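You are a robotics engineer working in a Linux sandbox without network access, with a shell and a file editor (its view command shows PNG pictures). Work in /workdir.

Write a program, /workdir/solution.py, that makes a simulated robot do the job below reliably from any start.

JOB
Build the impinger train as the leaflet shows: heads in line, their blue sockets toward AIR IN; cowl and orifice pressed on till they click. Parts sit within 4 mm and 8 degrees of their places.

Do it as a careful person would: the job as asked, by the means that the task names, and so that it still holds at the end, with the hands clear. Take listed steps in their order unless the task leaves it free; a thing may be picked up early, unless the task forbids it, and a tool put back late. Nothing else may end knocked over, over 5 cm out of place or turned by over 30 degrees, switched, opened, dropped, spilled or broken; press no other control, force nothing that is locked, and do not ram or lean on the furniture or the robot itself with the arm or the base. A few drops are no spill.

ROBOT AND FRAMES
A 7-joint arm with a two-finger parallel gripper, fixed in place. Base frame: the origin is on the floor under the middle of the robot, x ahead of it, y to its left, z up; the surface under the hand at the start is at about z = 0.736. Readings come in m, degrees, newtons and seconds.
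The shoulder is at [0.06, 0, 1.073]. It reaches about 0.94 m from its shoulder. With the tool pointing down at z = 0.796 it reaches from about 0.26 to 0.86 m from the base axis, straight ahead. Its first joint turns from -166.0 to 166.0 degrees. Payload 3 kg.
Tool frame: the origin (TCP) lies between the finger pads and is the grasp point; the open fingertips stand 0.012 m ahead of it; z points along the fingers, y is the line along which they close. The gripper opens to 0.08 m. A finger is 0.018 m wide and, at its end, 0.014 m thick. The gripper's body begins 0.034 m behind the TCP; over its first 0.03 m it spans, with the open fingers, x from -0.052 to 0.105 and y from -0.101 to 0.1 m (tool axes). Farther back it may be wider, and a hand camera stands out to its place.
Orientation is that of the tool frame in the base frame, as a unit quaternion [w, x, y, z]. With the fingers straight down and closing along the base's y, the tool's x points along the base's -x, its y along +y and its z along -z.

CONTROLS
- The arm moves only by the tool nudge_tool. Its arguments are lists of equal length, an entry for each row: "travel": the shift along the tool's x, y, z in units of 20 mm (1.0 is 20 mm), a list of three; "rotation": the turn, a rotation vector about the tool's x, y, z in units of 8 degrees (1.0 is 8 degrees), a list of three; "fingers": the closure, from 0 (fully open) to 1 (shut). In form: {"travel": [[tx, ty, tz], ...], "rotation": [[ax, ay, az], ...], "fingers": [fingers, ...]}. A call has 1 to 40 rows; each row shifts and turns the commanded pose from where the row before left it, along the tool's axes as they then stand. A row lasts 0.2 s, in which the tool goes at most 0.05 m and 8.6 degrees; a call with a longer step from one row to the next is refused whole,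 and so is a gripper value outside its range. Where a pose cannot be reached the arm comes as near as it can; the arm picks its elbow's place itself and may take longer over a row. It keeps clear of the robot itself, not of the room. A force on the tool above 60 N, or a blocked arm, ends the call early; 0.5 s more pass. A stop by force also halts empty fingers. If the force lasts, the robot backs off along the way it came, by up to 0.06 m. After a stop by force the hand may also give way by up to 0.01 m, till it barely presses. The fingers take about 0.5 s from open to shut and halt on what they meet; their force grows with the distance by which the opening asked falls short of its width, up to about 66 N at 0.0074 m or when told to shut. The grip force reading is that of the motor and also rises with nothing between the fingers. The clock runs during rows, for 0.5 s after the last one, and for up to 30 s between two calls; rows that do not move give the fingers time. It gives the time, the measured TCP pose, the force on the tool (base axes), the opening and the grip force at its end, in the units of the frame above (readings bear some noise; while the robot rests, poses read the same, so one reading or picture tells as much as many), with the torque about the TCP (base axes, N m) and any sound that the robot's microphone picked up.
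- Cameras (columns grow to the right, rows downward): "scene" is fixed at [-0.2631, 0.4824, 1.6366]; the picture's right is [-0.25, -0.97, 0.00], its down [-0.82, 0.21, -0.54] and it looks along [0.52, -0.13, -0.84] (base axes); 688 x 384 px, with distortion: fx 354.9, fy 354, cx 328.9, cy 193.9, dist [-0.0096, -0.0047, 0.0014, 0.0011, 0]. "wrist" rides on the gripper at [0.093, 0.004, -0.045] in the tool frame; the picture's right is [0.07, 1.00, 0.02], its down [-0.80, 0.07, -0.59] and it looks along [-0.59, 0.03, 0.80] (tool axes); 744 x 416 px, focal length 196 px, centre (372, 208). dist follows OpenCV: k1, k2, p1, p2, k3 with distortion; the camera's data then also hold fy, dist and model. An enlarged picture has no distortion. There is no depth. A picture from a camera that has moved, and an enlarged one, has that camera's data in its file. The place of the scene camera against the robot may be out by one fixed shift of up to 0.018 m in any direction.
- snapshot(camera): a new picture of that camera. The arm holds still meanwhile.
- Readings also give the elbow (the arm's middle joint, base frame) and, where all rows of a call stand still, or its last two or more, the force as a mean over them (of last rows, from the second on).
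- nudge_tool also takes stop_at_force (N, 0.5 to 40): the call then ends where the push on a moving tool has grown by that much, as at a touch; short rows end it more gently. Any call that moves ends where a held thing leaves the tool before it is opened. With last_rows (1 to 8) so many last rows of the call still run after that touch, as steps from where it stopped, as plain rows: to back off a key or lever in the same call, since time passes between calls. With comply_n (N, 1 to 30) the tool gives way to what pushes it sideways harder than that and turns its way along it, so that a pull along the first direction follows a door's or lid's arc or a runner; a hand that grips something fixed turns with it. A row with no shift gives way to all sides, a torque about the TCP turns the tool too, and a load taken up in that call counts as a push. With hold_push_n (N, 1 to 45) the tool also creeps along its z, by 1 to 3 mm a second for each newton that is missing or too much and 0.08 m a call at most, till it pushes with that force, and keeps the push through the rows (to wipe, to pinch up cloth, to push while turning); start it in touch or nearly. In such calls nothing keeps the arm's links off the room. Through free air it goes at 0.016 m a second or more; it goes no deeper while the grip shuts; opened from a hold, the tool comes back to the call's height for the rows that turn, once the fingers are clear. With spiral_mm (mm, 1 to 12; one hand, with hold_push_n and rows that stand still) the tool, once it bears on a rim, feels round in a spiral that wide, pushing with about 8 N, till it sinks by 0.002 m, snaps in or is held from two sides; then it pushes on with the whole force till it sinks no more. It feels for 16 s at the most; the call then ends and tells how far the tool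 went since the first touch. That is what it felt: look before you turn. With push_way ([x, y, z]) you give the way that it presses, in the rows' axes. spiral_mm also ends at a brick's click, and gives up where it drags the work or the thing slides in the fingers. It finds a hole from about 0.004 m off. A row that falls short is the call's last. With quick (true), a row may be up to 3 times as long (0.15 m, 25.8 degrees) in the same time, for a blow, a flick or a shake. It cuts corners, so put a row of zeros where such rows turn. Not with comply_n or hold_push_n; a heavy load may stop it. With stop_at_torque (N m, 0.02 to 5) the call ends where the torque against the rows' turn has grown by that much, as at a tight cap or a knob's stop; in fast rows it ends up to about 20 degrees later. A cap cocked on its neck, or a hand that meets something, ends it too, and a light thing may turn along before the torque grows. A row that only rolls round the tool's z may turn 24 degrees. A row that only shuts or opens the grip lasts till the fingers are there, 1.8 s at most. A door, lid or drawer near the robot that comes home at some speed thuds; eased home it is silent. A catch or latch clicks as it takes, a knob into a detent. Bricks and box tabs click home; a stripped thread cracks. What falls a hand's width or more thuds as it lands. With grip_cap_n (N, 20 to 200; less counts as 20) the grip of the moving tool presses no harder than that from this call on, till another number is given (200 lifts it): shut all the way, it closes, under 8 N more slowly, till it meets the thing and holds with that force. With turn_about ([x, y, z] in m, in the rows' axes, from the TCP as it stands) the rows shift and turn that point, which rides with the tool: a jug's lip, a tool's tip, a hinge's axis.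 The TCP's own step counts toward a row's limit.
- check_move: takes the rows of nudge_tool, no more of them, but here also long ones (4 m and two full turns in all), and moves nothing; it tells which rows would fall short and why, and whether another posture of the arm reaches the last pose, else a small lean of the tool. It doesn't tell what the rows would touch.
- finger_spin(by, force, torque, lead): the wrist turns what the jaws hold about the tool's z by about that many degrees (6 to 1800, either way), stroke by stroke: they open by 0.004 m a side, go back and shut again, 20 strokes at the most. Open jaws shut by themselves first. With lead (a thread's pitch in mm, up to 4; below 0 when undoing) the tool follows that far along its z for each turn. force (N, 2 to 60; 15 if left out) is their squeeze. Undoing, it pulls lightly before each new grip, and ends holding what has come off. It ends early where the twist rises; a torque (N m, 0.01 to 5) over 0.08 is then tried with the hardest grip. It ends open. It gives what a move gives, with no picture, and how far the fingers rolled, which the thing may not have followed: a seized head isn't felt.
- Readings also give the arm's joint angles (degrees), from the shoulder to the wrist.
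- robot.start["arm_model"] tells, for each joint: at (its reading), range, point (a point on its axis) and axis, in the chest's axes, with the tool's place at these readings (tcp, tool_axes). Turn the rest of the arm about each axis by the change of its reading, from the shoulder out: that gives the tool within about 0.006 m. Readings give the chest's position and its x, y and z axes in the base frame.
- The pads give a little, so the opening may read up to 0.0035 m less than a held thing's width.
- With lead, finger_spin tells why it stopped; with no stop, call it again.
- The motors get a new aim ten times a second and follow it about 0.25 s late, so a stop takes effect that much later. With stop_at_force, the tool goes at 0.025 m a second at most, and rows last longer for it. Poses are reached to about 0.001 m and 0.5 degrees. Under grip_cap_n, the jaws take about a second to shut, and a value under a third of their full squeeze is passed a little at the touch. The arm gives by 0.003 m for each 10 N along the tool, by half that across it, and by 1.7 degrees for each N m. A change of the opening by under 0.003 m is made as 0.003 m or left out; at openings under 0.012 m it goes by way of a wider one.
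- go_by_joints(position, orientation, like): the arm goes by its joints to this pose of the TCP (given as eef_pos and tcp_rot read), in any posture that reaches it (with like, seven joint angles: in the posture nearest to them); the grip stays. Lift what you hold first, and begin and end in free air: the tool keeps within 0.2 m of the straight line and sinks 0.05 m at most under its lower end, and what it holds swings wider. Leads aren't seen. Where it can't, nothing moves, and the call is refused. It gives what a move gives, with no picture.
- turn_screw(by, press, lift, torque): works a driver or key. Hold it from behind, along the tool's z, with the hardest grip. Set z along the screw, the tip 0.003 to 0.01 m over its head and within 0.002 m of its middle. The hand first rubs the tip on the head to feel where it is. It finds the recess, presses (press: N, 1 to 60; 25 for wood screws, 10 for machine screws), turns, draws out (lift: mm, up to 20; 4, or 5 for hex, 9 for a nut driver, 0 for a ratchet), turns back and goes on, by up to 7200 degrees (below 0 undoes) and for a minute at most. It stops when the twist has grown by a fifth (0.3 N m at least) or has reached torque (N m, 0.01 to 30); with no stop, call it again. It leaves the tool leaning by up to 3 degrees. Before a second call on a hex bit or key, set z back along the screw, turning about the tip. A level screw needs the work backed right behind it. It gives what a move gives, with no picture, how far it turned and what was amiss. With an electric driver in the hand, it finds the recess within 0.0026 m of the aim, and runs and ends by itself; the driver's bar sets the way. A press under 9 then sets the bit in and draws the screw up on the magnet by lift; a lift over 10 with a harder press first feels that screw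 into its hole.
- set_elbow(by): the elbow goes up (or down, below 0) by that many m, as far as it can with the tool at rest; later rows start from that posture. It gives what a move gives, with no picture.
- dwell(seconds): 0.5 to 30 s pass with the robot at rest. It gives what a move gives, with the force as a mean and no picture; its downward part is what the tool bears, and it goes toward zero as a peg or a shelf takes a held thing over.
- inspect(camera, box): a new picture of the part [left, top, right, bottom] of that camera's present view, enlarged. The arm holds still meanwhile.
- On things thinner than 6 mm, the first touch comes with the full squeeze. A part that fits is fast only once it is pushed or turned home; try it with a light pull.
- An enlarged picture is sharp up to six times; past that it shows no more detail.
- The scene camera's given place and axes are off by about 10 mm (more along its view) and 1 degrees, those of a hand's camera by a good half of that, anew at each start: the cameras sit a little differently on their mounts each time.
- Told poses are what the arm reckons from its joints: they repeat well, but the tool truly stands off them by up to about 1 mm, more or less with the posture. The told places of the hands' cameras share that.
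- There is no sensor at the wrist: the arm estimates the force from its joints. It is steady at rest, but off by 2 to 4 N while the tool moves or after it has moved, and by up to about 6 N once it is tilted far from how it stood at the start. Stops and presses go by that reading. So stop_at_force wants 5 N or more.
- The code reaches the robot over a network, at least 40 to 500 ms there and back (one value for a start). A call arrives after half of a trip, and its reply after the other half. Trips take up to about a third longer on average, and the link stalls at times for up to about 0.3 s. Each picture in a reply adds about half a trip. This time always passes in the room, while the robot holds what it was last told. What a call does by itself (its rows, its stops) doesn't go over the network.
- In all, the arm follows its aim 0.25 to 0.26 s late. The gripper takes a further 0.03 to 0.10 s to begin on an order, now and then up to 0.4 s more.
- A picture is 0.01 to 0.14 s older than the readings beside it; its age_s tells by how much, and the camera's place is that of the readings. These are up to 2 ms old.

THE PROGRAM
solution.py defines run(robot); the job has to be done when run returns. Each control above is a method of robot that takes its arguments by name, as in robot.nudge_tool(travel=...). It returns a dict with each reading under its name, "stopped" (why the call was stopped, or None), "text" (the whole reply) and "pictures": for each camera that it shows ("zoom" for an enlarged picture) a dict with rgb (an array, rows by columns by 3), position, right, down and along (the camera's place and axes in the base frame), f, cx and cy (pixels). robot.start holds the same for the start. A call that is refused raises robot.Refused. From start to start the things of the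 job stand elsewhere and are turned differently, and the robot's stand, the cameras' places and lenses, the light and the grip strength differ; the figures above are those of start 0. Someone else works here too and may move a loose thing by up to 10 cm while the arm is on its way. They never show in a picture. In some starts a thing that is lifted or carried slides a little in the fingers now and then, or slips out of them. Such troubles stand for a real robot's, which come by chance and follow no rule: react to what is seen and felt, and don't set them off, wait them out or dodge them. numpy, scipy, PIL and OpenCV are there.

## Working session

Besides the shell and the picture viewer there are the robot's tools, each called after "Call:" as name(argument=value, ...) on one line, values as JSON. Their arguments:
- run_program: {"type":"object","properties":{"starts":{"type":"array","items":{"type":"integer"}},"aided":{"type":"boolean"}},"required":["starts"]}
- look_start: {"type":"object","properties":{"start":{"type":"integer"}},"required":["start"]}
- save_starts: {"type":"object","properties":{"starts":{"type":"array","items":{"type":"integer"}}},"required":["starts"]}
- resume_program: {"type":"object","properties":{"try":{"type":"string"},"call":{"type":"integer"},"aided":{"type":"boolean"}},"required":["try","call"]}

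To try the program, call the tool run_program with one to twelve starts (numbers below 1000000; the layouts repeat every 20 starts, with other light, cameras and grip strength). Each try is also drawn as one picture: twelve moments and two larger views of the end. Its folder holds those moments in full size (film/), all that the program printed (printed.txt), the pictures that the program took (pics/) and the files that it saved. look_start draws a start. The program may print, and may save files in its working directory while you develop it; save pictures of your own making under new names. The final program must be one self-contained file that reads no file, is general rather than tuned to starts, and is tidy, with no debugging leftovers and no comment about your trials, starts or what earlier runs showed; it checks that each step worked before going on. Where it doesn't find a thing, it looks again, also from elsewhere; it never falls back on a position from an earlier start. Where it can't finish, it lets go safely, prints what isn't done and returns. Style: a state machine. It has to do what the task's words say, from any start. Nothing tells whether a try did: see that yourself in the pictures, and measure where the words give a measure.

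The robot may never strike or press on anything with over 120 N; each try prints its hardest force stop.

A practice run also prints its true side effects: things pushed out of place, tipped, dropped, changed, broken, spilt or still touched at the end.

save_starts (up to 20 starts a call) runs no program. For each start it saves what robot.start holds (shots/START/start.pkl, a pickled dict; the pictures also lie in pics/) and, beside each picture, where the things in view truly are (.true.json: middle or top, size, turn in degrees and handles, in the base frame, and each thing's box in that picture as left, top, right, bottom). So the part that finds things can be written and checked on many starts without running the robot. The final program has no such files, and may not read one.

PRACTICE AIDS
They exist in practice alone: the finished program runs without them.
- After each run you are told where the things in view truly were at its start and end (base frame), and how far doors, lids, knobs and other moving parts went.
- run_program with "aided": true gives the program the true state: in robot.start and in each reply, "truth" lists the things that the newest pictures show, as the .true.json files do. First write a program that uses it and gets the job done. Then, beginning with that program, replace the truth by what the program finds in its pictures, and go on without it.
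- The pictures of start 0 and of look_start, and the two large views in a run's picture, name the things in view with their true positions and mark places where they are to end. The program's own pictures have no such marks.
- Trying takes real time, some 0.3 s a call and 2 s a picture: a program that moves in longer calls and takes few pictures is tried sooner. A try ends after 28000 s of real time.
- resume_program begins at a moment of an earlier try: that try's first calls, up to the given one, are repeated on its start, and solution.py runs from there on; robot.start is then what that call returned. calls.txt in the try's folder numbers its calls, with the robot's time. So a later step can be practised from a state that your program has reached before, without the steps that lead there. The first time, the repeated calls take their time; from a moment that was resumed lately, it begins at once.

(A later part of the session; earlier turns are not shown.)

```bash
cd /workdir && cat dev/p8_job.py | head -520
```

```text
# ---------------------------------------------------------------- handling one part

class Handler:
    """Plans and makes the moves and looks that the states are made of."""
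    FEASIBLE = 900

    def __init__(self, robot):
        self.arm = Arm(robot)
        self.bench = Bench()
        self.views = []         # recent close pictures of one thing
        self.wanted = None      # the part of the train that is being fitted,
        self.source = None      # the part that is picked up for it,
        self.gripped = None     # its pose in the tool's frame when the fingers shut,
        self.held = None        # and as last seen, for as long as it is in them
        self.unloaded = 0.0     # the force that is read when nothing is touched

    @property
    def carried(self):
        """Pose of the held part in the base frame."""
        return self.arm.tool @ self.held

    @property
    def askew(self):
        """Whether the part is held so that the hand has to lean far over to set it upright."""
        return self.held.tilt < 148

    @property
    def hover(self):
        """From the wanted part's seat to where it hangs clear above its socket."""
        return ((self.wanted.kind.length - self.wanted.kind.proud) * self.bench.scale + 0.016) * UP

    def span(self, held):
        """The part's width between the fingers, when it is held like this."""
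        kind = self.wanted.kind
        lengthwise = kind is HEAD and abs(held.R[1, 0]) > 0.7
        return (2 * kind.radius if lengthwise else kind.grip_width) * self.bench.scale

    def holds(self):
        return bool(self.held) and abs(self.arm.width + MM - self.span(self.held)) < 3.5 * MM

    def hang(self, tool):
        """How far the hand, or what it holds, reaches below the tool's origin."""
        lowest = self.arm.lowest(tool, 0.04)
        if self.held:
            lowest = min(lowest, self.bench.skin(self.wanted.kind.shape, tool @ self.held)[:, 2].min())
        return tool.p[2] - lowest

    def offset(self):
        """From the held part's plug to where that belongs."""
        plug = self.wanted.kind.plug
        return self.bench.at_depth(self.bench.seat(self.wanted), plug) - self.bench.at_depth(self.carried, plug)

    # -- planning

    def merit(self, tool, opening, obstacles):
        """How good a tool pose is: within reach, then clear of things, then easy on the wrist."""
        room = self.arm.clearance(tool, opening, obstacles) / MM
        in_reach = reachable(tool) and reachable(tool.shifted(0.11 * UP))
        return 800 * in_reach + 200 * (room > 0) + min(room, 12) + 5 * min(room, 0) - abs(polar(tool)[3] - 10) / 60

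    def placing(self, held):
        """Merit and tool pose of the best way to bring a part, held like this, to its seat."""
        kind, seat = self.wanted.kind, self.bench.seat(self.wanted)
        obstacles = self.bench.obstacles(but=[self.source, self.wanted] + self.wanted.hosts)
        options = []
        for twist in range(0, 360, 180 if kind is LINK else 15):
            tool = Pose.upright(seat.p, seat.yaw + twist) @ held.inverse()
            merit = self.merit(tool, self.span(held) + SLACK, obstacles)
            options.append((merit + 50 * (kind is HEAD and twist == 0), tool))
        return best(options)

    def grasps(self, part):
        """Tool poses for taking a part; the hand leans only for a stray one, or where it could not reach otherwise."""
        kind, scale = part.kind, self.bench.scale
        pose = part.pose if part.stray else Pose.upright(part.pose.p, part.pose.yaw)
        floor = self.bench.floor(part)
        pinches = [(spin, 0, kind.grip_depth) for spin in range(0, 360, {HEAD: 90, LINK: 180}.get(kind, 10))]
        if kind is LINK and pose.tilt > 30:
            pinches += [(spin, x, LINK_SPAN) for spin in (90, 270) for x in (LINK_SPAN, -LINK_SPAN)]
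        leans = range(-180, 180, 5) if part.stray else range(-30, 31, 5) if apart(pose.p, SHOULDER) > 0.77 else [0]
        for (spin, x, depth), lean in product(pinches, leans):
            tool = Pose(part.pose.out(np.array([x, 0, -depth]) * scale), pose.R @ tool_axes(spin, lean))
            _, pitch, roll = tool_angles(tool.R)
            lift = max(floor + 0.5 * MM - self.arm.lowest(tool, self.span(tool.inverse() @ pose)), 0)
            if not part.stray or (-16 < pitch < 62 and abs(roll) < 25 and lift < 12 * MM):
                yield tool.shifted(lift * UP), abs(lean) / (1 + 4 * part.stray) + abs(roll) + lift / MM

    def grasp(self):
        """Merit and tool pose of the best grasp of the source: if possible, one that can go straight to the seat."""
        obstacles = self.bench.surroundings(self.source)
        options = []
        for tool, awkwardness in self.grasps(self.source):
            held = tool.inverse() @ self.source.pose
            merit = self.merit(tool, self.span(held) + SLACK, obstacles)
            options.append((merit - awkwardness - self.span(held) / MM, merit, tool, held))
        shortlist = sorted(options, key=lambda option: -option[0])[:24 if self.source.stray else 4]
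        return best((2 * ease + self.prospect(held), merit, tool) for ease, merit, tool, held in shortlist)[1:]

    def prospect(self, held):
        """Merit of seating a part that is held like this; nil if the hand would have to lean too far."""
        return self.placing(held)[0] if held.tilt > 127 else 0.0

    def vantage(self, tool):
        """A tool pose over the wanted part; for a link, turned so that the camera sees it from the side."""
        if self.wanted.kind is not LINK:
            return tool
        side = -60 if polar(tool)[3] > 45 else 60
        turned = Pose(tool.p, turn(side * UP) @ tool.R)
        return turned if self.arm.clearance(turned, self.arm.opening, self.bench.obstacles()) > 0.015 else \
            turned.shifted(0.12 * UP)

    # -- moving

    def travel(self, goal):
        """Up, across over everything that stands on the bench, and down to the goal."""
        arm, bench = self.arm, self.bench
        stops = [arm.aim, goal]
        if min(arm.aim.tilt, goal.tilt) < 155 and arm.aim.angle_to(goal) > 20:
            stops[1:1] = [Pose(pose.p, tool_axes(tool_angles(pose.R)[0])) for pose in stops]
        hang = max(self.hang(pose) for pose in route(*stops))
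        tallest = max([bench.top + HEAD.stored * bench.scale] + [part.pose.p[2] for part in bench.built + bench.loose])
        for z in np.arange(0, 0.24, 0.02) + tallest + hang + 0.025:
            high = [drawn_in(Pose(at_height(pose.p, max(z, pose.p[2])), pose.R)) for pose in stops]
            if z > bench.top + 0.4 or min(arm.clearance(pose.shifted((0.012 - hang) * UP * k), 0.04, bench.leaflet)
                                          for pose in route(*high) for k in (0, 1)) > 0.02:
                break
        self.descend(*high, goal)

    def descend(self, *stops):
        """Goes by the stops; where a part has strayed, the last way down is slow and ends at a touch."""
        if not (self.source and self.source.stray):
            return self.arm.move(*stops)
        self.arm.move(*stops[:-1] or [self.arm.aim])
        if self.arm.feel(stops[-1].p - self.arm.aim.p, 5 * MM, 12.0):
            raise Halted("touched something on the way down")

    def bear(self, miss, done, most):
        """Presses down till done() or with the most force (N), then eases off; miss() is what to make up sideways."""
        arm, push = self.arm, 0.0
        while not done() and push < most and miss()[2] < 7 * MM:
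            arm.shift(at_height(0.6 * miss(), -MM), 2 * MM)
            push = arm.force[2] - self.unloaded
        for _ in range(20):
            if push > 3:
                arm.shift(at_height(0.6 * miss(), np.clip(push / 8, 1, 2) * MM), 3 * MM)
                push = (arm.force[2] - self.unloaded) * (miss()[2] > -1.5 * MM or not done())

    def let_go(self):
        self.arm.grip(self.span(self.held) + SLACK)
        self.held = None
        self.arm.shift(0.03 * UP, 5 * MM)

    def put_down(self, tool):
        """Lowers the held part till it touches, about at this tool pose, and lets it go; gives its pose."""
        drop = (self.wanted.kind.length - self.wanted.kind.bare) * self.bench.scale + 0.02
        self.travel(tool.shifted(drop * UP))
        self.arm.feel(-(drop + 0.012) * UP, 3 * MM, 7.0)
        pose = self.carried
        self.let_go()
        return pose

    def rise(self):
        high = Pose(at_height(self.arm.aim.p, SURVEY_HEIGHT), self.arm.aim.R)
        self.arm.move(high, Pose(high.p, tool_axes(tool_angles(high.R)[0])))

    # -- looking

    def see(self, part, reach):
        """Takes a close picture of a part and updates its pose; tells whether it was within reach (mm)."""
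        view = self.arm.look(self.bench.skin(self.bench.showing(part), part.pose), (reach + 6) * MM)
        self.views = self.views + [view] if part.kind is LINK else [view]
        return self.bench.refit(part, self.views, reach)

    def examine(self, part):
        """Looks at a part from three sides and updates its whole pose; tells whether it was there."""
        points = self.bench.skin(self.bench.showing(part), part.pose)
        middle = points.mean(0)
        views = []
        for twist in (-65, 0, 65):
            axes = tool_axes(azimuth(middle) + twist)
            self.travel(drawn_in(self.arm.watching(middle, self.bench.top + 0.36 - middle[2], 15 + abs(twist) / 4, axes)))
            views.append(self.arm.look(points, 0.02))
        return self.bench.resolve(part, views)

    def see_held(self, knocked=False):
        """Measures how the part lies in the fingers: as gripped, slid or, most likely after a knock, swung."""
        kind, scale = self.wanted.kind, self.bench.scale
        view = self.arm.look(self.bench.skin(kind.shape, self.carried), 0.012)
        options = []
        for doubt, rolls, pitches, slides in (
                (0.0, [0], [0], np.zeros(3)),
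                (0.04, range(-4, 5, 2), [0], np.mgrid[0:1, -1:2, -4:15]),
                (0.05 if knocked else 0.25, range(-4, 5, 2), range(-15, 16, 3), np.mgrid[-3:4, -1:2, -4:13])):
            guesses = [view.tool @ Pose(np.zeros(3), turn([roll, pitch, 0])) @ self.gripped
                       for roll, pitch in product(rolls, pitches)]
            shifts = slides.reshape(3, -1).T * MM @ view.tool.R.T
            guess, _ = best_match(view, kind.shape, guesses, scale, shifts, 0.7 * MM)
            pose, score = fit([view], kind.shape, guess, scale, [0.3, 0.7, 1, 3, 0.3, 2], 1.5, view.tool)
            options.append((score - doubt, pose))
        score, pose = max(options, key=lambda option: option[0])
        if score > 0.3:
            self.held = view.tool.inverse() @ pose

    def see_sockets(self, reach):
        """Adds a picture of what takes the part to the views, and updates the seat from all of them."""
        hosts = self.wanted.hosts
        points = np.vstack([self.bench.skin(self.bench.showing(host), host.pose) for host in hosts])
        self.views.append(self.arm.look(points, 0.012))
        covers = [(self.wanted.kind.shape, self.carried)]
        return all([self.bench.refit(host, self.views, reach, covers) for host in hosts])


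# ---------------------------------------------------------------- the job

class Builder(Handler):
    """The state machine: each state is a method that returns the next one."""
    PATIENCE = 12  # how often a state may be entered for one part
    NUDGES = ((0, 0), (0, 0), (2, 0), (-2, 0), (0, 2), (0, -2), (4, 0), (-4, 0), (2, 2), (-2, -2), (2, -2), (-2, 2))

    def __init__(self, robot):
        super().__init__(robot)
        self.mishaps = (Halted, robot.Refused)
        self.visits = Counter()
        self.sweep = []         # pictures of the whole bench, taken since anything was last handled
        self.last_seen = None   # where the wanted part was last known to be
        self.felt_home = False  # whether it was felt to reach its seat

    def run(self):
        state = self.survey
        while state:
            self.visits[state, self.wanted] += 1
            if self.tries(state) > self.PATIENCE:
                return self.give_up(state)
            try:
                state = state()
            except self.mishaps:
                state = self.recover

    def tries(self, state):
        return self.visits[state, self.wanted]

    # -- getting to know the bench

    def survey(self):
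        """Sweeps the camera over the bench, on another ring each time."""
        arm = self.arm
        radius, first = ((0.40, 95), (0.58, 100), (0.33, 108))[(self.tries(self.survey) - 1) % 3]
        angles = np.linspace(first, 55 - first, max(int(radius / 0.066), 6))
        self.rise()
        arm.opening = arm.opening if self.held else arm.FULL_OPENING
        self.sweep = self.sweep[-16:]
        for angle in angles if azimuth(arm.aim.p) > 27 else angles[::-1]:
            arm.move(from_polar(angle, radius, SURVEY_HEIGHT))
            self.sweep += arm.look_ahead()
        return self.take_stock if self.bench.block.pose else self.measure_block

    def measure_block(self):
        """Looks at the block from all round: that gives its place, the kit's size and the camera's true mount."""
        arm, bench = self.arm, self.bench
        spotted = spot_block(self.sweep, BENCH_HEIGHT + BLOCK.length * MM, 0.6)
        if not spotted:
            return self.survey
        pose, scale = spotted
        views = []
        for twist, height, lean, pitch in ((-90, .33, 30, 0), (-90, .28, -15, 30), (0, .36, 20, 0), (0, .26, 20, 0),
                                           (90, .33, 30, 0), (90, .28, -15, 30), (180, .32, 12, 5)):
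            arm.move(arm.watching(pose.p, height, lean, tool_axes(azimuth(pose.p) + twist, pitch)))
            views.append(arm.look(pose.out(BLOCK_SHAPE.skin * scale), 0.025))
        result = calibrate(views, pose, scale)
        if not result:
            self.sweep = []
            return self.survey
        arm.correction, bench.block.pose, bench.scale = result
        for view in self.sweep:
            view.correct(arm.correction)
        return self.take_stock

    def take_stock(self):
        """Finds the leaflet, the block and the loose parts in the survey's pictures."""
        bench = self.bench
        if not len(bench.leaflet):
            bench.leaflet = spot_leaflet(self.sweep, bench.top)
        if self.wanted:
            bench.follow_block(self.sweep[-12:])
        if self.held:
            return self.carry
        lost, rounds = self.wanted and self.wanted.kind, self.tries(self.survey)
        strays = bench.strays(self.sweep, lost, self.last_seen, 0.2 * rounds) if lost else ()
        return self.choose if bench.spot_loose(self.sweep, lost, strays) or rounds >= 3 else self.survey

    # -- fetching a part

    def choose(self):
        """Takes the leaflet's next part, and for it a stray one, or else the one nearest the block."""
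        bench = self.bench
        if not bench.missing:
            return self.inspect
        self.source = min((part for part in bench.loose if part.kind is bench.missing[0].kind),
                          key=lambda part: apart(part.pose.p, bench.block.pose.p) - part.stray, default=None)
        if self.wanted is not bench.missing[0]:
            self.wanted, self.last_seen = bench.missing[0], (self.source or bench.block).pose.p
        return self.approach if self.source else self.survey

    def approach(self):
        """Comes down over the part in two stages, and looks at each whether it is still there."""
        arm, bench, source = self.arm, self.bench, self.source
        over_top = (source.kind.radius if source.stray else source.kind.grip_depth) * bench.scale * UP
        arm.opening = arm.FULL_OPENING * 0.7
        self.views, self.sweep = [], []
        if not source.stray:
            self.travel(self.vantage(self.grasp()[1].shifted(over_top + 0.08 * UP)))
        if not (self.examine(source) if source.stray else self.see(source, 16)):
            bench.loose.remove(source)
            bench.mistaken.append(source)
            return self.survey
        merit, grasp = self.grasp()
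        self.gripped, self.last_seen = grasp.inverse() @ source.pose, source.pose.p
        if source.stray and (merit < self.FEASIBLE or source.balked):
            return self.drag
        arm.opening = self.span(self.gripped) + SLACK
        (self.travel if source.stray or source.kind is LINK else arm.move)(grasp.shifted(over_top + 0.07 * UP))
        self.descend(grasp.shifted(over_top + 0.024 * UP))
        return self.pick if self.see(source, 5) or source.stray or self.tries(self.approach) % 3 == 0 else self.approach

    def drag(self):
        """Draws a stray part that the hand has no room to take into the open, with the shut fingertips on it."""
        arm, bench, source = self.arm, self.bench, self.source
        skin, obstacles = bench.skin(source.kind.shape, source.pose), bench.surroundings(source)
        crest = skin[np.argmax(skin[:, 2] - 0.15 * apart(skin, skin.mean(0)))]
        room = KDTree(obstacles[:, :2])
        options = []
        for way in 0.04 * spokes(16):
            gain = sum(min(room.query((skin + share * way)[:, :2])[0].min(), 0.06) for share in (0.2, 0.5, 1)) / MM
            for yaw in range(0, 360, 30):
                tool = Pose(crest + 12 * MM * UP, tool_axes(yaw))
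                options.append((gain + min(self.merit(tool.shifted(k * way), 0.0, obstacles) for k in (0, 1)), tool, way))
        _, tool, way = best(options)
        arm.opening, source.balked = 0.0, False
        self.travel(tool.shifted(0.015 * UP))
        arm.feel(-0.02 * UP, 1.5 * MM, 6.0)
        arm.shift(way, 3 * MM, hold_push_n=6.0)
        arm.aim = arm.tool
        arm.shift(0.02 * UP, 4 * MM)
        return self.survey

    def pick(self):
        """Feels its way down round the part and grips it; the opening tells whether it has it."""
        arm, source = self.arm, self.source
        goal = (source.pose @ self.gripped.inverse()).p
        to_floor = goal[2] - self.hang(arm.tool) < self.bench.floor(source) + 2 * MM
        source.balked = True
        arm.shift(at_height(goal - arm.tool.p, -6 * MM), 3 * MM)
        if arm.feel(goal - arm.tool.p - to_floor * 6 * MM * UP, 1.5 * MM if to_floor else 3 * MM):
            if arm.tool.p[2] - goal[2] > 3 * MM:
                return self.recover
            arm.shift(0.5 * MM * UP, MM)
        arm.grip(0.0)
        self.held = self.gripped = arm.tool.inverse() @ source.pose
        if not self.holds():
            self.held = None
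            return self.recover
        self.bench.loose.remove(source)
        return self.lift

    def lift(self):
        """Draws the part straight out of its rack."""
        kind = self.wanted.kind
        self.arm.shift(((kind.length - kind.bare) * self.bench.scale + 0.015) * UP, 6 * MM)
        return self.carry if self.holds() else self.recover

    def set_aside(self):
        """Lays a stray part where there is room to take it by a better grip."""
        bench, kind = self.bench, self.wanted.kind
        obstacles = bench.obstacles()
        places = sorted(((a + b) / 2 for a, b in combinations(bench.known_places, 2)),
                        key=lambda p: abs(apart(p, SHOULDER) - 0.52) / 4 - apart(obstacles, p).min())
        pitch = min(range(-15, 61, 5), key=lambda pitch: abs((Pose(UP, tool_axes(0, pitch)) @ self.held).tilt - 90))
        options = []
        for place, yaw in product(places[:4], range(0, 360, 20)):
            tool = Pose(place, tool_axes(yaw, pitch))
            tool = tool.shifted(place - bench.at_depth(tool @ self.held, kind.length / 2))
            tool.p[2] = bench.top + self.hang(tool)
            leaning = Pose(tool.p, tool_axes(bearing((tool @ self.held).R[:, 2]), 50))
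            merit = sum(self.merit(pose, self.span(self.held) + SLACK, obstacles) for pose in (tool, leaning))
            options.append((merit + apart(obstacles, place).min() / MM, tool))
        pose = self.put_down(best(options)[1])
        bench.loose.append(Part(kind, pose, stray=True))
        self.last_seen = pose.p
        return self.choose

    # -- seating it

    def carry(self):
        """Brings the part to the train, and looks steeply down on its socket."""
        arm, bench = self.arm, self.bench
        if self.source.stray and self.prospect(self.gripped) < self.FEASIBLE:
            return self.set_aside
        tool = self.placing(self.held)[1]
        if self.askew:
            self.travel(tool.shifted(self.hover))
            return self.align
        mouth = bench.at_depth(bench.seat(self.wanted), self.wanted.kind.proud)
        tallest = max(part.pose.p[2] for part in [bench.block] + bench.built + bench.loose
                      if apart(part.pose.p, mouth) < 0.17)
        height = max((tool.R @ arm.camera.p)[2] + self.hang(tool) + tallest + 0.025 - mouth[2], 0.09)
        extent = 0.07 if self.wanted.kind is LINK else 0.03
        lean = max(np.degrees(np.arctan(arm.near_edge(tool.R) + extent / height)), 12.0)
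        self.travel(arm.watching(mouth, height, lean, tool.R))
        if not self.holds():
            return self.recover
        self.views = []
        self.see_held(self.tries(self.insert) % 2)
        return self.align if self.see_sockets(8) or self.see(bench.block, 3) else self.survey

    def align(self):
        """Hangs the part plumb over its socket, and measures both once more."""
        kind = self.wanted.kind
        for _ in range(3):
            seat = self.bench.seat(self.wanted)
            if kind in (HEAD, LINK):
                tool = self.placing(self.held)[1].shifted(self.hover)
            else:
                tool = Pose.upright(seat.p + self.hover, self.carried.yaw) @ self.held.inverse()
            self.arm.move(Pose(at_height(tool.p, max(tool.p[2], self.arm.aim.p[2])), tool.R), tool)
            if not self.holds():
                return self.recover
            planned = self.held
            self.see_held(self.tries(self.insert) % 2)
            if np.linalg.norm(planned.R[:, 2] - self.held.R[:, 2]) < np.radians(1.2):
                break
        return self.insert if self.askew or self.see_sockets(3) or self.tries(self.align) > 1 else self.carry

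    def insert(self):
        """Lowers the part till it touches; if that is on the rim, it tries again, later a little to each side."""
        arm, kind, scale = self.arm, self.wanted.kind, self.bench.scale
        entry = (kind.plug - kind.proud) * scale
        forward, sideways = self.NUDGES[(self.tries(self.insert) - 1) % len(self.NUDGES)]
        aside = turn(tool_angles(arm.aim.R)[0] * UP) @ [forward, sideways, 0] * MM
        self.unloaded, arm.heard = arm.force[2], ""
        touched = any(arm.feel(self.offset() + aside + (entry + gap * MM) * UP, 3 * MM) for gap in (10, 5, 1.5))
        for height, step in ((entry - 4 * MM, MM), (3 * MM, 3 * MM), (-6 * MM, MM)):
            way = self.offset()[2] + height
            touched = touched or (way < 0 and arm.feel(way * UP, step, 7.0))
        if not self.holds():
            return self.recover
        if "snap" in arm.heard or (touched and self.offset()[2] > -min(entry - 3.5 * MM, 9 * MM)):
            return self.press
        arm.shift(max((self.offset() + self.hover)[2], 0.005) * UP, 4 * MM)
        return self.carry

    def press(self):
        """Pushes the part the rest of the way: gently if it sticks, firmly if it has to click."""
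        part = self.wanted
        if part.kind in CLICKING and self.held.tilt > 145:
            if part.hosts[0].pose.tilt > 2.5:
                self.bench.stand_up(part)
            self.bear(self.offset, lambda: "snap" in self.arm.heard, 48)
        else:
            self.bear(self.offset, lambda: self.offset()[2] > -2 * MM, 14)
        part.clicked = "snap" in self.arm.heard
        return self.release

    def release(self):
        part = self.wanted
        self.felt_home = part.clicked or abs(self.offset()[2]) < 2.5 * MM
        part.pose = Pose.upright(self.bench.seat(part).p, self.carried.yaw)
        self.let_go()
        return self.verify

    def verify(self):
        """Looks whether the part stayed in its seat; in doubt, from three more sides."""
        arm, bench, part = self.arm, self.bench, self.wanted
        expected, self.last_seen, self.views = part.pose, part.pose.p, []
        hand_upright = arm.aim.tilt > 158
        if hand_upright:
            arm.opening = arm.FULL_OPENING * 0.7
            arm.move(self.vantage(arm.aim.shifted(0.05 * UP)))
        if not (hand_upright and self.see(part, 6) and bench.seated(part) and part.pose.tilt < 3.5):
            part.pose = expected
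            seen = self.examine(part)
            if not (bench.seated(part) if seen else self.felt_home) and not part.clicked:
                bench.loose += [Part(part.kind, part.pose, part.sockets)] if seen else []
                part.pose = None
                return self.choose if seen else self.survey
        if part.kind in WOBBLY + CLICKING and part.pose.tilt > 3.5 and self.tries(self.straighten) < 3:
            return self.straighten
        if part.kind in CLICKING and not part.clicked and self.tries(self.push_home) < 2:
            return self.push_home
        return self.choose

    def straighten(self):
        """Pinches a leaning part where it ought to stand, which sets it upright."""
        arm, bench, part = self.arm, self.bench, self.wanted
        lean = bearing(part.pose.R[:, 2])
        bench.stand_up(part)
        tools = [Pose(bench.at_depth(part.pose, part.kind.grip_depth), tool_axes(lean + side)) for side in (90, 270)]
        tool = min(tools, key=lambda pose: abs(polar(pose)[3] - 30))
        arm.opening = part.kind.grip_width * bench.scale + 0.04
        self.travel(tool.shifted(0.04 * UP))
        arm.feel(tool.p - arm.tool.p, 3 * MM)
        for gap in (24, 18, 12, 6, 0):
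            arm.grip(part.kind.grip_width * bench.scale + gap * MM)
        arm.grip(arm.opening + SLACK)
        arm.shift(0.03 * UP, 5 * MM)
        return self.verify

    def push_home(self):
        """Presses with the fingertips on a part that has not clicked yet."""
        arm, part = self.arm, self.wanted
        tool = self.placing(Pose(12 * MM * UP, TOOL_DOWN))[1]
        arm.opening = max(part.kind.grip_width * self.bench.scale - 18 * MM, 0.0)
        self.travel(tool.shifted(0.02 * UP))
        arm.shift(at_height(tool.p - arm.tool.p, -0.01), 3 * MM)
        self.unloaded, arm.heard = arm.force[2], ""
        arm.feel(tool.p - arm.tool.p - 3 * MM * UP, MM, 7.0)
        self.bear(lambda: tool.p - arm.tool.p, lambda: "snap" in arm.heard, 50)
        part.clicked = "snap" in arm.heard
        arm.shift(0.012 * UP, 4 * MM)
```

```bash
cd /workdir && cat dev/p8_job.py | tail -n +520; cat dev/p7_bench.py dev/p6_kit.py
```

```text
        arm.shift(0.012 * UP, 4 * MM)
        return self.verify

    # -- mishaps and the end

    def recover(self):
        """Backs off after a touch or a slip; a part that is lost is looked for, first in its seat if that is near."""
        arm, bench = self.arm, self.bench
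        if self.holds():
            arm.move(arm.aim.shifted(0.02 * UP))
            return self.carry
        lost, self.held = self.held and self.carried, None
        self.last_seen = lost.p if lost else self.last_seen
        arm.grip(max(arm.opening, arm.width + 8 * MM))
        arm.move(arm.aim.shifted(0.04 * UP))
        if lost and apart(lost.p, bench.seat(self.wanted).p) < 0.015:
            self.wanted.pose, self.felt_home = Pose.upright(bench.seat(self.wanted).p, lost.yaw), False
        if self.wanted and self.wanted.pose:
            return self.verify
        return self.choose if self.source in bench.loose else self.survey

    def inspect(self):
        """Lets the train settle, then checks that its two wobbly ends still stand upright."""
        self.rise()
        self.arm.rest(10)
        for part in self.bench.train[-2:]:
            host = part.hosts[0]
            if self.examine(host) and host.pose.tilt > 3.5 and self.visits[self.straighten, part] < 4:
                self.wanted, self.felt_home = part, True
                part.pose = host.pose @ Pose(part.kind.proud * self.bench.scale * UP)
                return self.straighten
        return self.finish

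    def finish(self):
        self.rise()
        silent = [part.kind.name for part in self.bench.train if part.kind in CLICKING and not part.clicked]
        print(f"Not done: no click from the {' and the '.join(silent)}." if silent else "The impinger train is built.")

    def give_up(self, state):
        """Puts a held part back where it came from, clears the hand and tells what is left."""
        for step in (lambda: self.holds() and self.put_down(self.source.pose @ self.held.inverse()), self.rise):
            with suppress(*self.mishaps):
                step()
        left = ", ".join(part.kind.name for part in self.bench.missing) or "the last check"
        print(f"Not done: {left}. The step '{state.__name__}' kept failing.")


def run(robot):
    Builder(robot).run()


# ---------------------------------------------------------------- what is known of the bench

WORK_AREA = at_height(SHOULDER, 0) + level_grid(0.9, 0.9, 2.5 * MM)
WORK_AREA = WORK_AREA[(np.abs(apart(WORK_AREA, SHOULDER) - 0.56) < 0.34) & (WORK_AREA[:, 0] > -0.25)]


class Bench:
    """Where things are, as last seen."""

    def __init__(self):
        self.block = Part(BLOCK)
        self.train = plan_train(self.block)
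        self.loose = []
        self.mistaken = []      # parts that a closer look did not bear out
        self.scale = None
        self.leaflet = np.zeros((0, 3))
        self.racks = np.zeros((0, 3))
        self.known_places = []  # where things have stood, so that there is bench between them

    @property
    def top(self):
        return self.block.pose.p[2] - BLOCK.length * self.scale

    @property
    def built(self):
        return [part for part in self.train if part.pose]

    @property
    def missing(self):
        return [part for part in self.train if not part.pose]

    def at_depth(self, pose, depth):
        return pose.out(-depth * self.scale * UP)

    def skin(self, shape, pose):
        return pose.out(shape.skin * self.scale)

    def floor(self, part):
        return self.skin(part.kind.shape, part.pose)[:, 2].min()

    def showing(self, part):
        """The piece of a part's shape that stands out of its socket or rack."""
        if part.stray:
            return part.kind.shape
        if part.sockets:
            return part.kind.shape.above(-4 if part.kind is BOTTLE else -part.kind.proud)
        return part.kind.shape.above(-part.kind.bare)

    def obstacles(self, but=()):
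        skins = [self.skin(part.kind.shape, part.pose) for part in self.built + self.loose if part not in but]
        return np.vstack([self.leaflet, self.racks, self.block.pose.out(BLOCK_TOP * self.scale)] + skins)

    def surroundings(self, part):
        """The obstacles round a part, filled in down to the level on which it rests."""
        tops = self.obstacles(but=[part])
        near = tops[apart(tops, part.pose.p) < 0.13][::2]
        points = np.vstack([tops] + [near - drop * UP for drop in (0.012, 0.024, 0.036) if part.stray])
        return points[points[:, 2] > self.floor(part) + 3 * MM]

    def covers(self, part):
        """What may stand in front of a part."""
        reach = 0.2 if part is self.block else 0.1
        return [(other.kind.shape, other.pose) for other in self.built + self.loose
                if other is not part and apart(other.pose.p, part.pose.p) < reach]

    def seat(self, part):
        """The pose in which a part of the train belongs."""
        mouths = [host.pose.out([x * self.scale, 0, 0]) for host, x in part.sockets]
        yaw = bearing(mouths[1] - mouths[0]) if len(mouths) > 1 else self.block.pose.yaw
        return Pose.upright(np.mean(mouths, 0) + part.kind.proud * self.scale * UP, yaw)

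    def seated(self, part):
        """Whether a part of the train, as last seen, is down in its socket and turned as it should be."""
        kind, seat = part.kind, self.seat(part)
        depth = LINK_SPAN if kind is LINK else kind.proud
        gap = np.linalg.norm(self.at_depth(part.pose, depth) - self.at_depth(seat, depth))
        turned = kind in (HEAD, LINK) and abs(wrap(part.pose.yaw - seat.yaw, kind.period)) > 4.5
        return gap < 3 * MM and not turned and (part.pose.tilt < 5 or kind not in (BOTTLE, HEAD))

    def plumbed(self, part):
        """A part's pose, set upright about the place where its socket holds it."""
        depth = part.kind.plug - 7
        return Pose.upright(self.at_depth(part.pose, depth) + depth * self.scale * UP, part.pose.yaw)

    def stand_up(self, part):
        """Notes that a part at an end of the train is upright, and so is the wobbly one under it."""
        if part.kind in CLICKING:
            self.stand_up(part.hosts[0])
        if part.pose:
            part.pose = Pose.upright(self.seat(part).p, part.pose.yaw)

    def follow_block(self, views):
        """If the block has been moved, moves what is known of it and of the train along."""
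        spotted = spot_block(views, self.block.pose.p[2], 0.35)
        if spotted and abs(spotted[1] / self.scale - 1) < 0.03:
            change = spotted[0] @ self.block.pose.inverse()
            corners = self.skin(BLOCK_SHAPE, self.block.pose)
            if apart(change.out(corners), corners).max() > 5 * MM:
                for part in [self.block] + self.built:
                    part.pose = change @ part.pose

    def sightings(self, views, kind, shape, attitude, height, area, count):
        """Likely (pose, likeness) of a part in an attitude, with its tinted spot so high above the area's points."""
        spots = area * [1, 1, 0] + (self.top + height * self.scale) * UP
        reach = (15 if kind in (HEAD, CASSETTE, COWL) else 2) * self.scale
        spots = spots[sum(view.tinted_near(kind.tint, spots, reach) for view in views) > 1]
        period = (kind.period or 1) if abs(attitude[2, 2]) > 0.9 else 360
        postures = [Pose(np.zeros(3), turn(yaw * UP) @ attitude) @ Pose(kind.tint_depth * self.scale * UP)
                    for yaw in np.arange(0, period, 12)]
        return search(views, shape, postures, spots, self.scale, count)

    def strays(self, views, kind, near, reach):
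        """Likely (likeness, part) of a part that has come to rest anyhow, within reach of a point."""
        area = WORK_AREA[apart(WORK_AREA, near) < reach]
        for (tilt, spin), ledge in product(kind.rests, LEDGES):
            attitude = turn([0, tilt, 0]) @ turn(spin * UP)
            height = ledge - ((kind.shape.skin + kind.tint_depth * UP) @ attitude[2]).min()
            for pose, score in self.sightings(views, kind, kind.shape, attitude, height, area, 6):
                if score > 0.3:
                    yield score - 0.05, Part(kind, pose, stray=True)

    def spot_loose(self, views, lost=None, strays=()):
        """Finds the parts that are still to be fitted; tells whether all were. Only a lost kind is not remembered."""
        needed = Counter(part.kind for part in self.missing)
        candidates = list(strays) + [(0.0, part) for part in self.loose if part.kind is not lost]
        for kind, count in needed.items():
            found = self.sightings(views, kind, kind.shape.above(-kind.bare), np.eye(3), kind.stored - kind.tint_depth,
                                   WORK_AREA, count + 8)
            least = 0.35 if kind is ORIFICE else 0.42
            candidates += [(score, Part(kind, pose)) for pose, score in found if score > least]
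        self.loose = []
        for _, part in sorted(candidates, key=lambda candidate: -candidate[0]):
            taken = np.vstack([self.leaflet] + [self.skin(p.kind.shape, p.pose) for p in self.loose + self.built])
            spot = self.at_depth(part.pose, part.kind.tint_depth)
            free = np.linalg.norm(taken - spot, axis=1).min(initial=1) > 14 * MM if part.stray else \
                apart(taken, spot).min(initial=1) > 12 * self.scale
            if needed[part.kind] and free and not self.ruled_out(part):
                needed[part.kind] -= 1
                self.loose.append(part)
        kept = [part for part in self.loose if not part.stray]
        self.known_places = self.known_places or [part.pose.p for part in kept]
        self.racks = np.vstack([self.racks] + [
            self.at_depth(part.pose, part.kind.bare) + radius * self.scale * spokes(radius)
            for part in kept if part.kind is not BOTTLE for radius in (12, 24, 36)])
        return not any(needed.values())

    def ruled_out(self, part):
        """Whether closer looks have twice failed to find this sighting."""
        return sum(other.kind is part.kind and np.linalg.norm(other.pose.p - part.pose.p) < 10 * MM
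                   and abs(other.pose.tilt - part.pose.tilt) < 5 for other in self.mistaken) > (not part.stray)

    def refit(self, part, views, reach, covers=()):
        """Updates a part's pose, at its height and within reach (mm) of the old one; tells whether it was there."""
        shape, covers = self.showing(part), self.covers(part) + list(covers)
        wobbly = not part.stray and (part.kind in WOBBLY or bool(part.sockets) and part.kind in CLICKING)
        foot = Pose(self.at_depth(part.pose, part.kind.plug - 7))
        rest = foot.inverse() @ (part.pose if part.stray else self.plumbed(part))
        leans = level_grid(8, 8, 4) if wobbly else np.zeros((1, 3))
        twists = (-12, 0, 12) if part.kind in (HEAD, ORIFICE) else (0,)
        guesses = [foot @ Pose(np.zeros(3), turn(lean + twist * UP)) @ rest for lean in leans for twist in twists]
        grain = max(reach / 12, 0.6)
        guess, _ = best_match(views[-1], shape, guesses, self.scale, level_grid(reach, reach, grain) * MM,
                              0.7 * grain * MM, covers)
        lean = 3 if wobbly else 0 if part.kind is BLOCK else 0.2
        pose, score = fit_either(views, shape, part.pose, guess, self.scale,
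                                 [3, 3, 0.1, lean, lean, 4 * bool(part.kind.period or part.stray)], foot, covers)
        if score > 0.35:
            part.pose = pose
        return score > 0.35

    def resolve(self, part, views):
        """Fits a part's whole pose to views from several sides; tells whether it was there."""
        shape, covers = self.showing(part), self.covers(part)
        swings = [np.mgrid[-1:2, -1:2, -1:2].reshape(3, -1).T * [10, 10, 5]]
        if part.stray:
            swings += [np.arange(15, 360, 15)[:, None] * axis for axis in (UP, part.pose.R[:, 2])]
            swings += [level_grid(45, 45, 15)]
        pose, score = part.pose, -1.0
        for _ in range(4):
            start, middle = pose, Pose(pose.out(shape.skin.mean(0) * self.scale))
            guesses = [[middle @ Pose(np.zeros(3), turn(swing)) @ middle.inverse() @ start for swing in group]
                       for group in swings]
            for guess in [start] + [g for group in guesses for g in likeliest(views, shape, group, self.scale, covers)]:
                fitted, likeness = fit(views, shape, guess, self.scale, [2, 2, 2, 4, 4, 4], 2.5, middle, covers)
                if likeness > score + 0.02:
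                    pose, score = fitted, likeness
            if score > 0.7 or pose is start:
                break
        if score > 0.4:
            part.pose = pose
        return score > 0.4


# ---------------------------------------------------------------- the kit

@dataclass(frozen=True, eq=False)
class Kind:
    """A sort of part, in nominal mm; depths count down from its top."""
    name: str
    shape: Shape
    tint: str             # the colour that gives it away,
    tint_depth: float     # and where that is
    radius: float         # how far it reaches out from its axis
    length: float
    stored: float         # height of its top over the bench where it is kept,
    bare: float           # and how much of it shows there
    proud: float          # how much of it stands out of the part that takes it
    plug: float           # depth of the end that has to fit
    grip_depth: float
    grip_width: float
    period: float = 0.0   # the turn after which it looks the same; 0 if it is round
    rests: tuple = ((0, 0), (90, 0), (180, 0))  # tilts, and turns about its axis, in which it can come to rest


BOTTLE = Kind("bottle", BOTTLE_SHAPE, "pale", 48, 18, 96, 96, 96, 61.5, 96, 7, 30, rests=((0, 0), (90, 0)))
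HEAD = Kind("head", HEAD_SHAPE, "red", 7, 21, 120, 132, 36, 36, 54, 12, 17, period=360,
            rests=((0, 0), (79, 0), (90, 90), (79, 180), (90, 270)))
LINK = Kind("link", LINK_SHAPE, "amber", 4, 25, 47.7, 51.7, 33.7, 33.7, 47.7, 2, 8, period=180,
            rests=((0, 0), (90, 90)))
TUBE = Kind("drying tube", TUBE_SHAPE, "red", 5, 10, 77, 81, 63, 63, 77, 9, 20)
CASSETTE = Kind("cassette", CASSETTE_SHAPE, "blue", 14, 15, 49, 53, 35, 35, 49, 13, 29)
ORIFICE = Kind("orifice", ORIFICE_SHAPE, "amber", 18, 8, 35, 44, 26, 26, 35, 0, 8, period=60)
COWL = Kind("cowl", COWL_SHAPE, "blue", 7, 15, 30, 48, 30, 23, 30, 9, 30)
BLOCK = Kind("cooling block", BLOCK_SHAPE, "pale", 0, 42, 42, 42, 42, 42, 0, 0, 0, period=360)
CLICKING = (COWL, ORIFICE)
WOBBLY = (TUBE, CASSETTE)
LEDGES = (0, 18, 42)  # heights of the bench, the holder and the block


@dataclass(eq=False)
class Part:
    """A part and its pose. One of the train has its sockets, as (part, x), and a pose once it is in."""
    kind: Kind
    pose: Pose = None
    sockets: list = field(default_factory=list)
    stray: bool = False     # neither in the train nor where it is kept
    balked: bool = False    # a try to take it has been made where it lies
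    clicked: bool = False

    @property
    def hosts(self):
        return [host for host, _ in self.sockets]


def plan_train(block):
    """The parts of the train in the leaflet's order."""
    bottles = [Part(BOTTLE, sockets=[(block, x)]) for x in WELLS]
    heads = [Part(HEAD, sockets=[(bottle, 0.0)]) for bottle in bottles]
    links = [Part(LINK, sockets=[(a, SOCKET), (b, -SOCKET)]) for a, b in zip(heads, heads[1:])]
    tube = Part(TUBE, sockets=[(heads[-1], SOCKET)])
    cassette = Part(CASSETTE, sockets=[(heads[0], -SOCKET)])
    ends = [tube, cassette, Part(COWL, sockets=[(cassette, 0.0)]), Part(ORIFICE, sockets=[(tube, 0.0)])]
    return bottles[::-1] + heads[::-1] + links + ends
```

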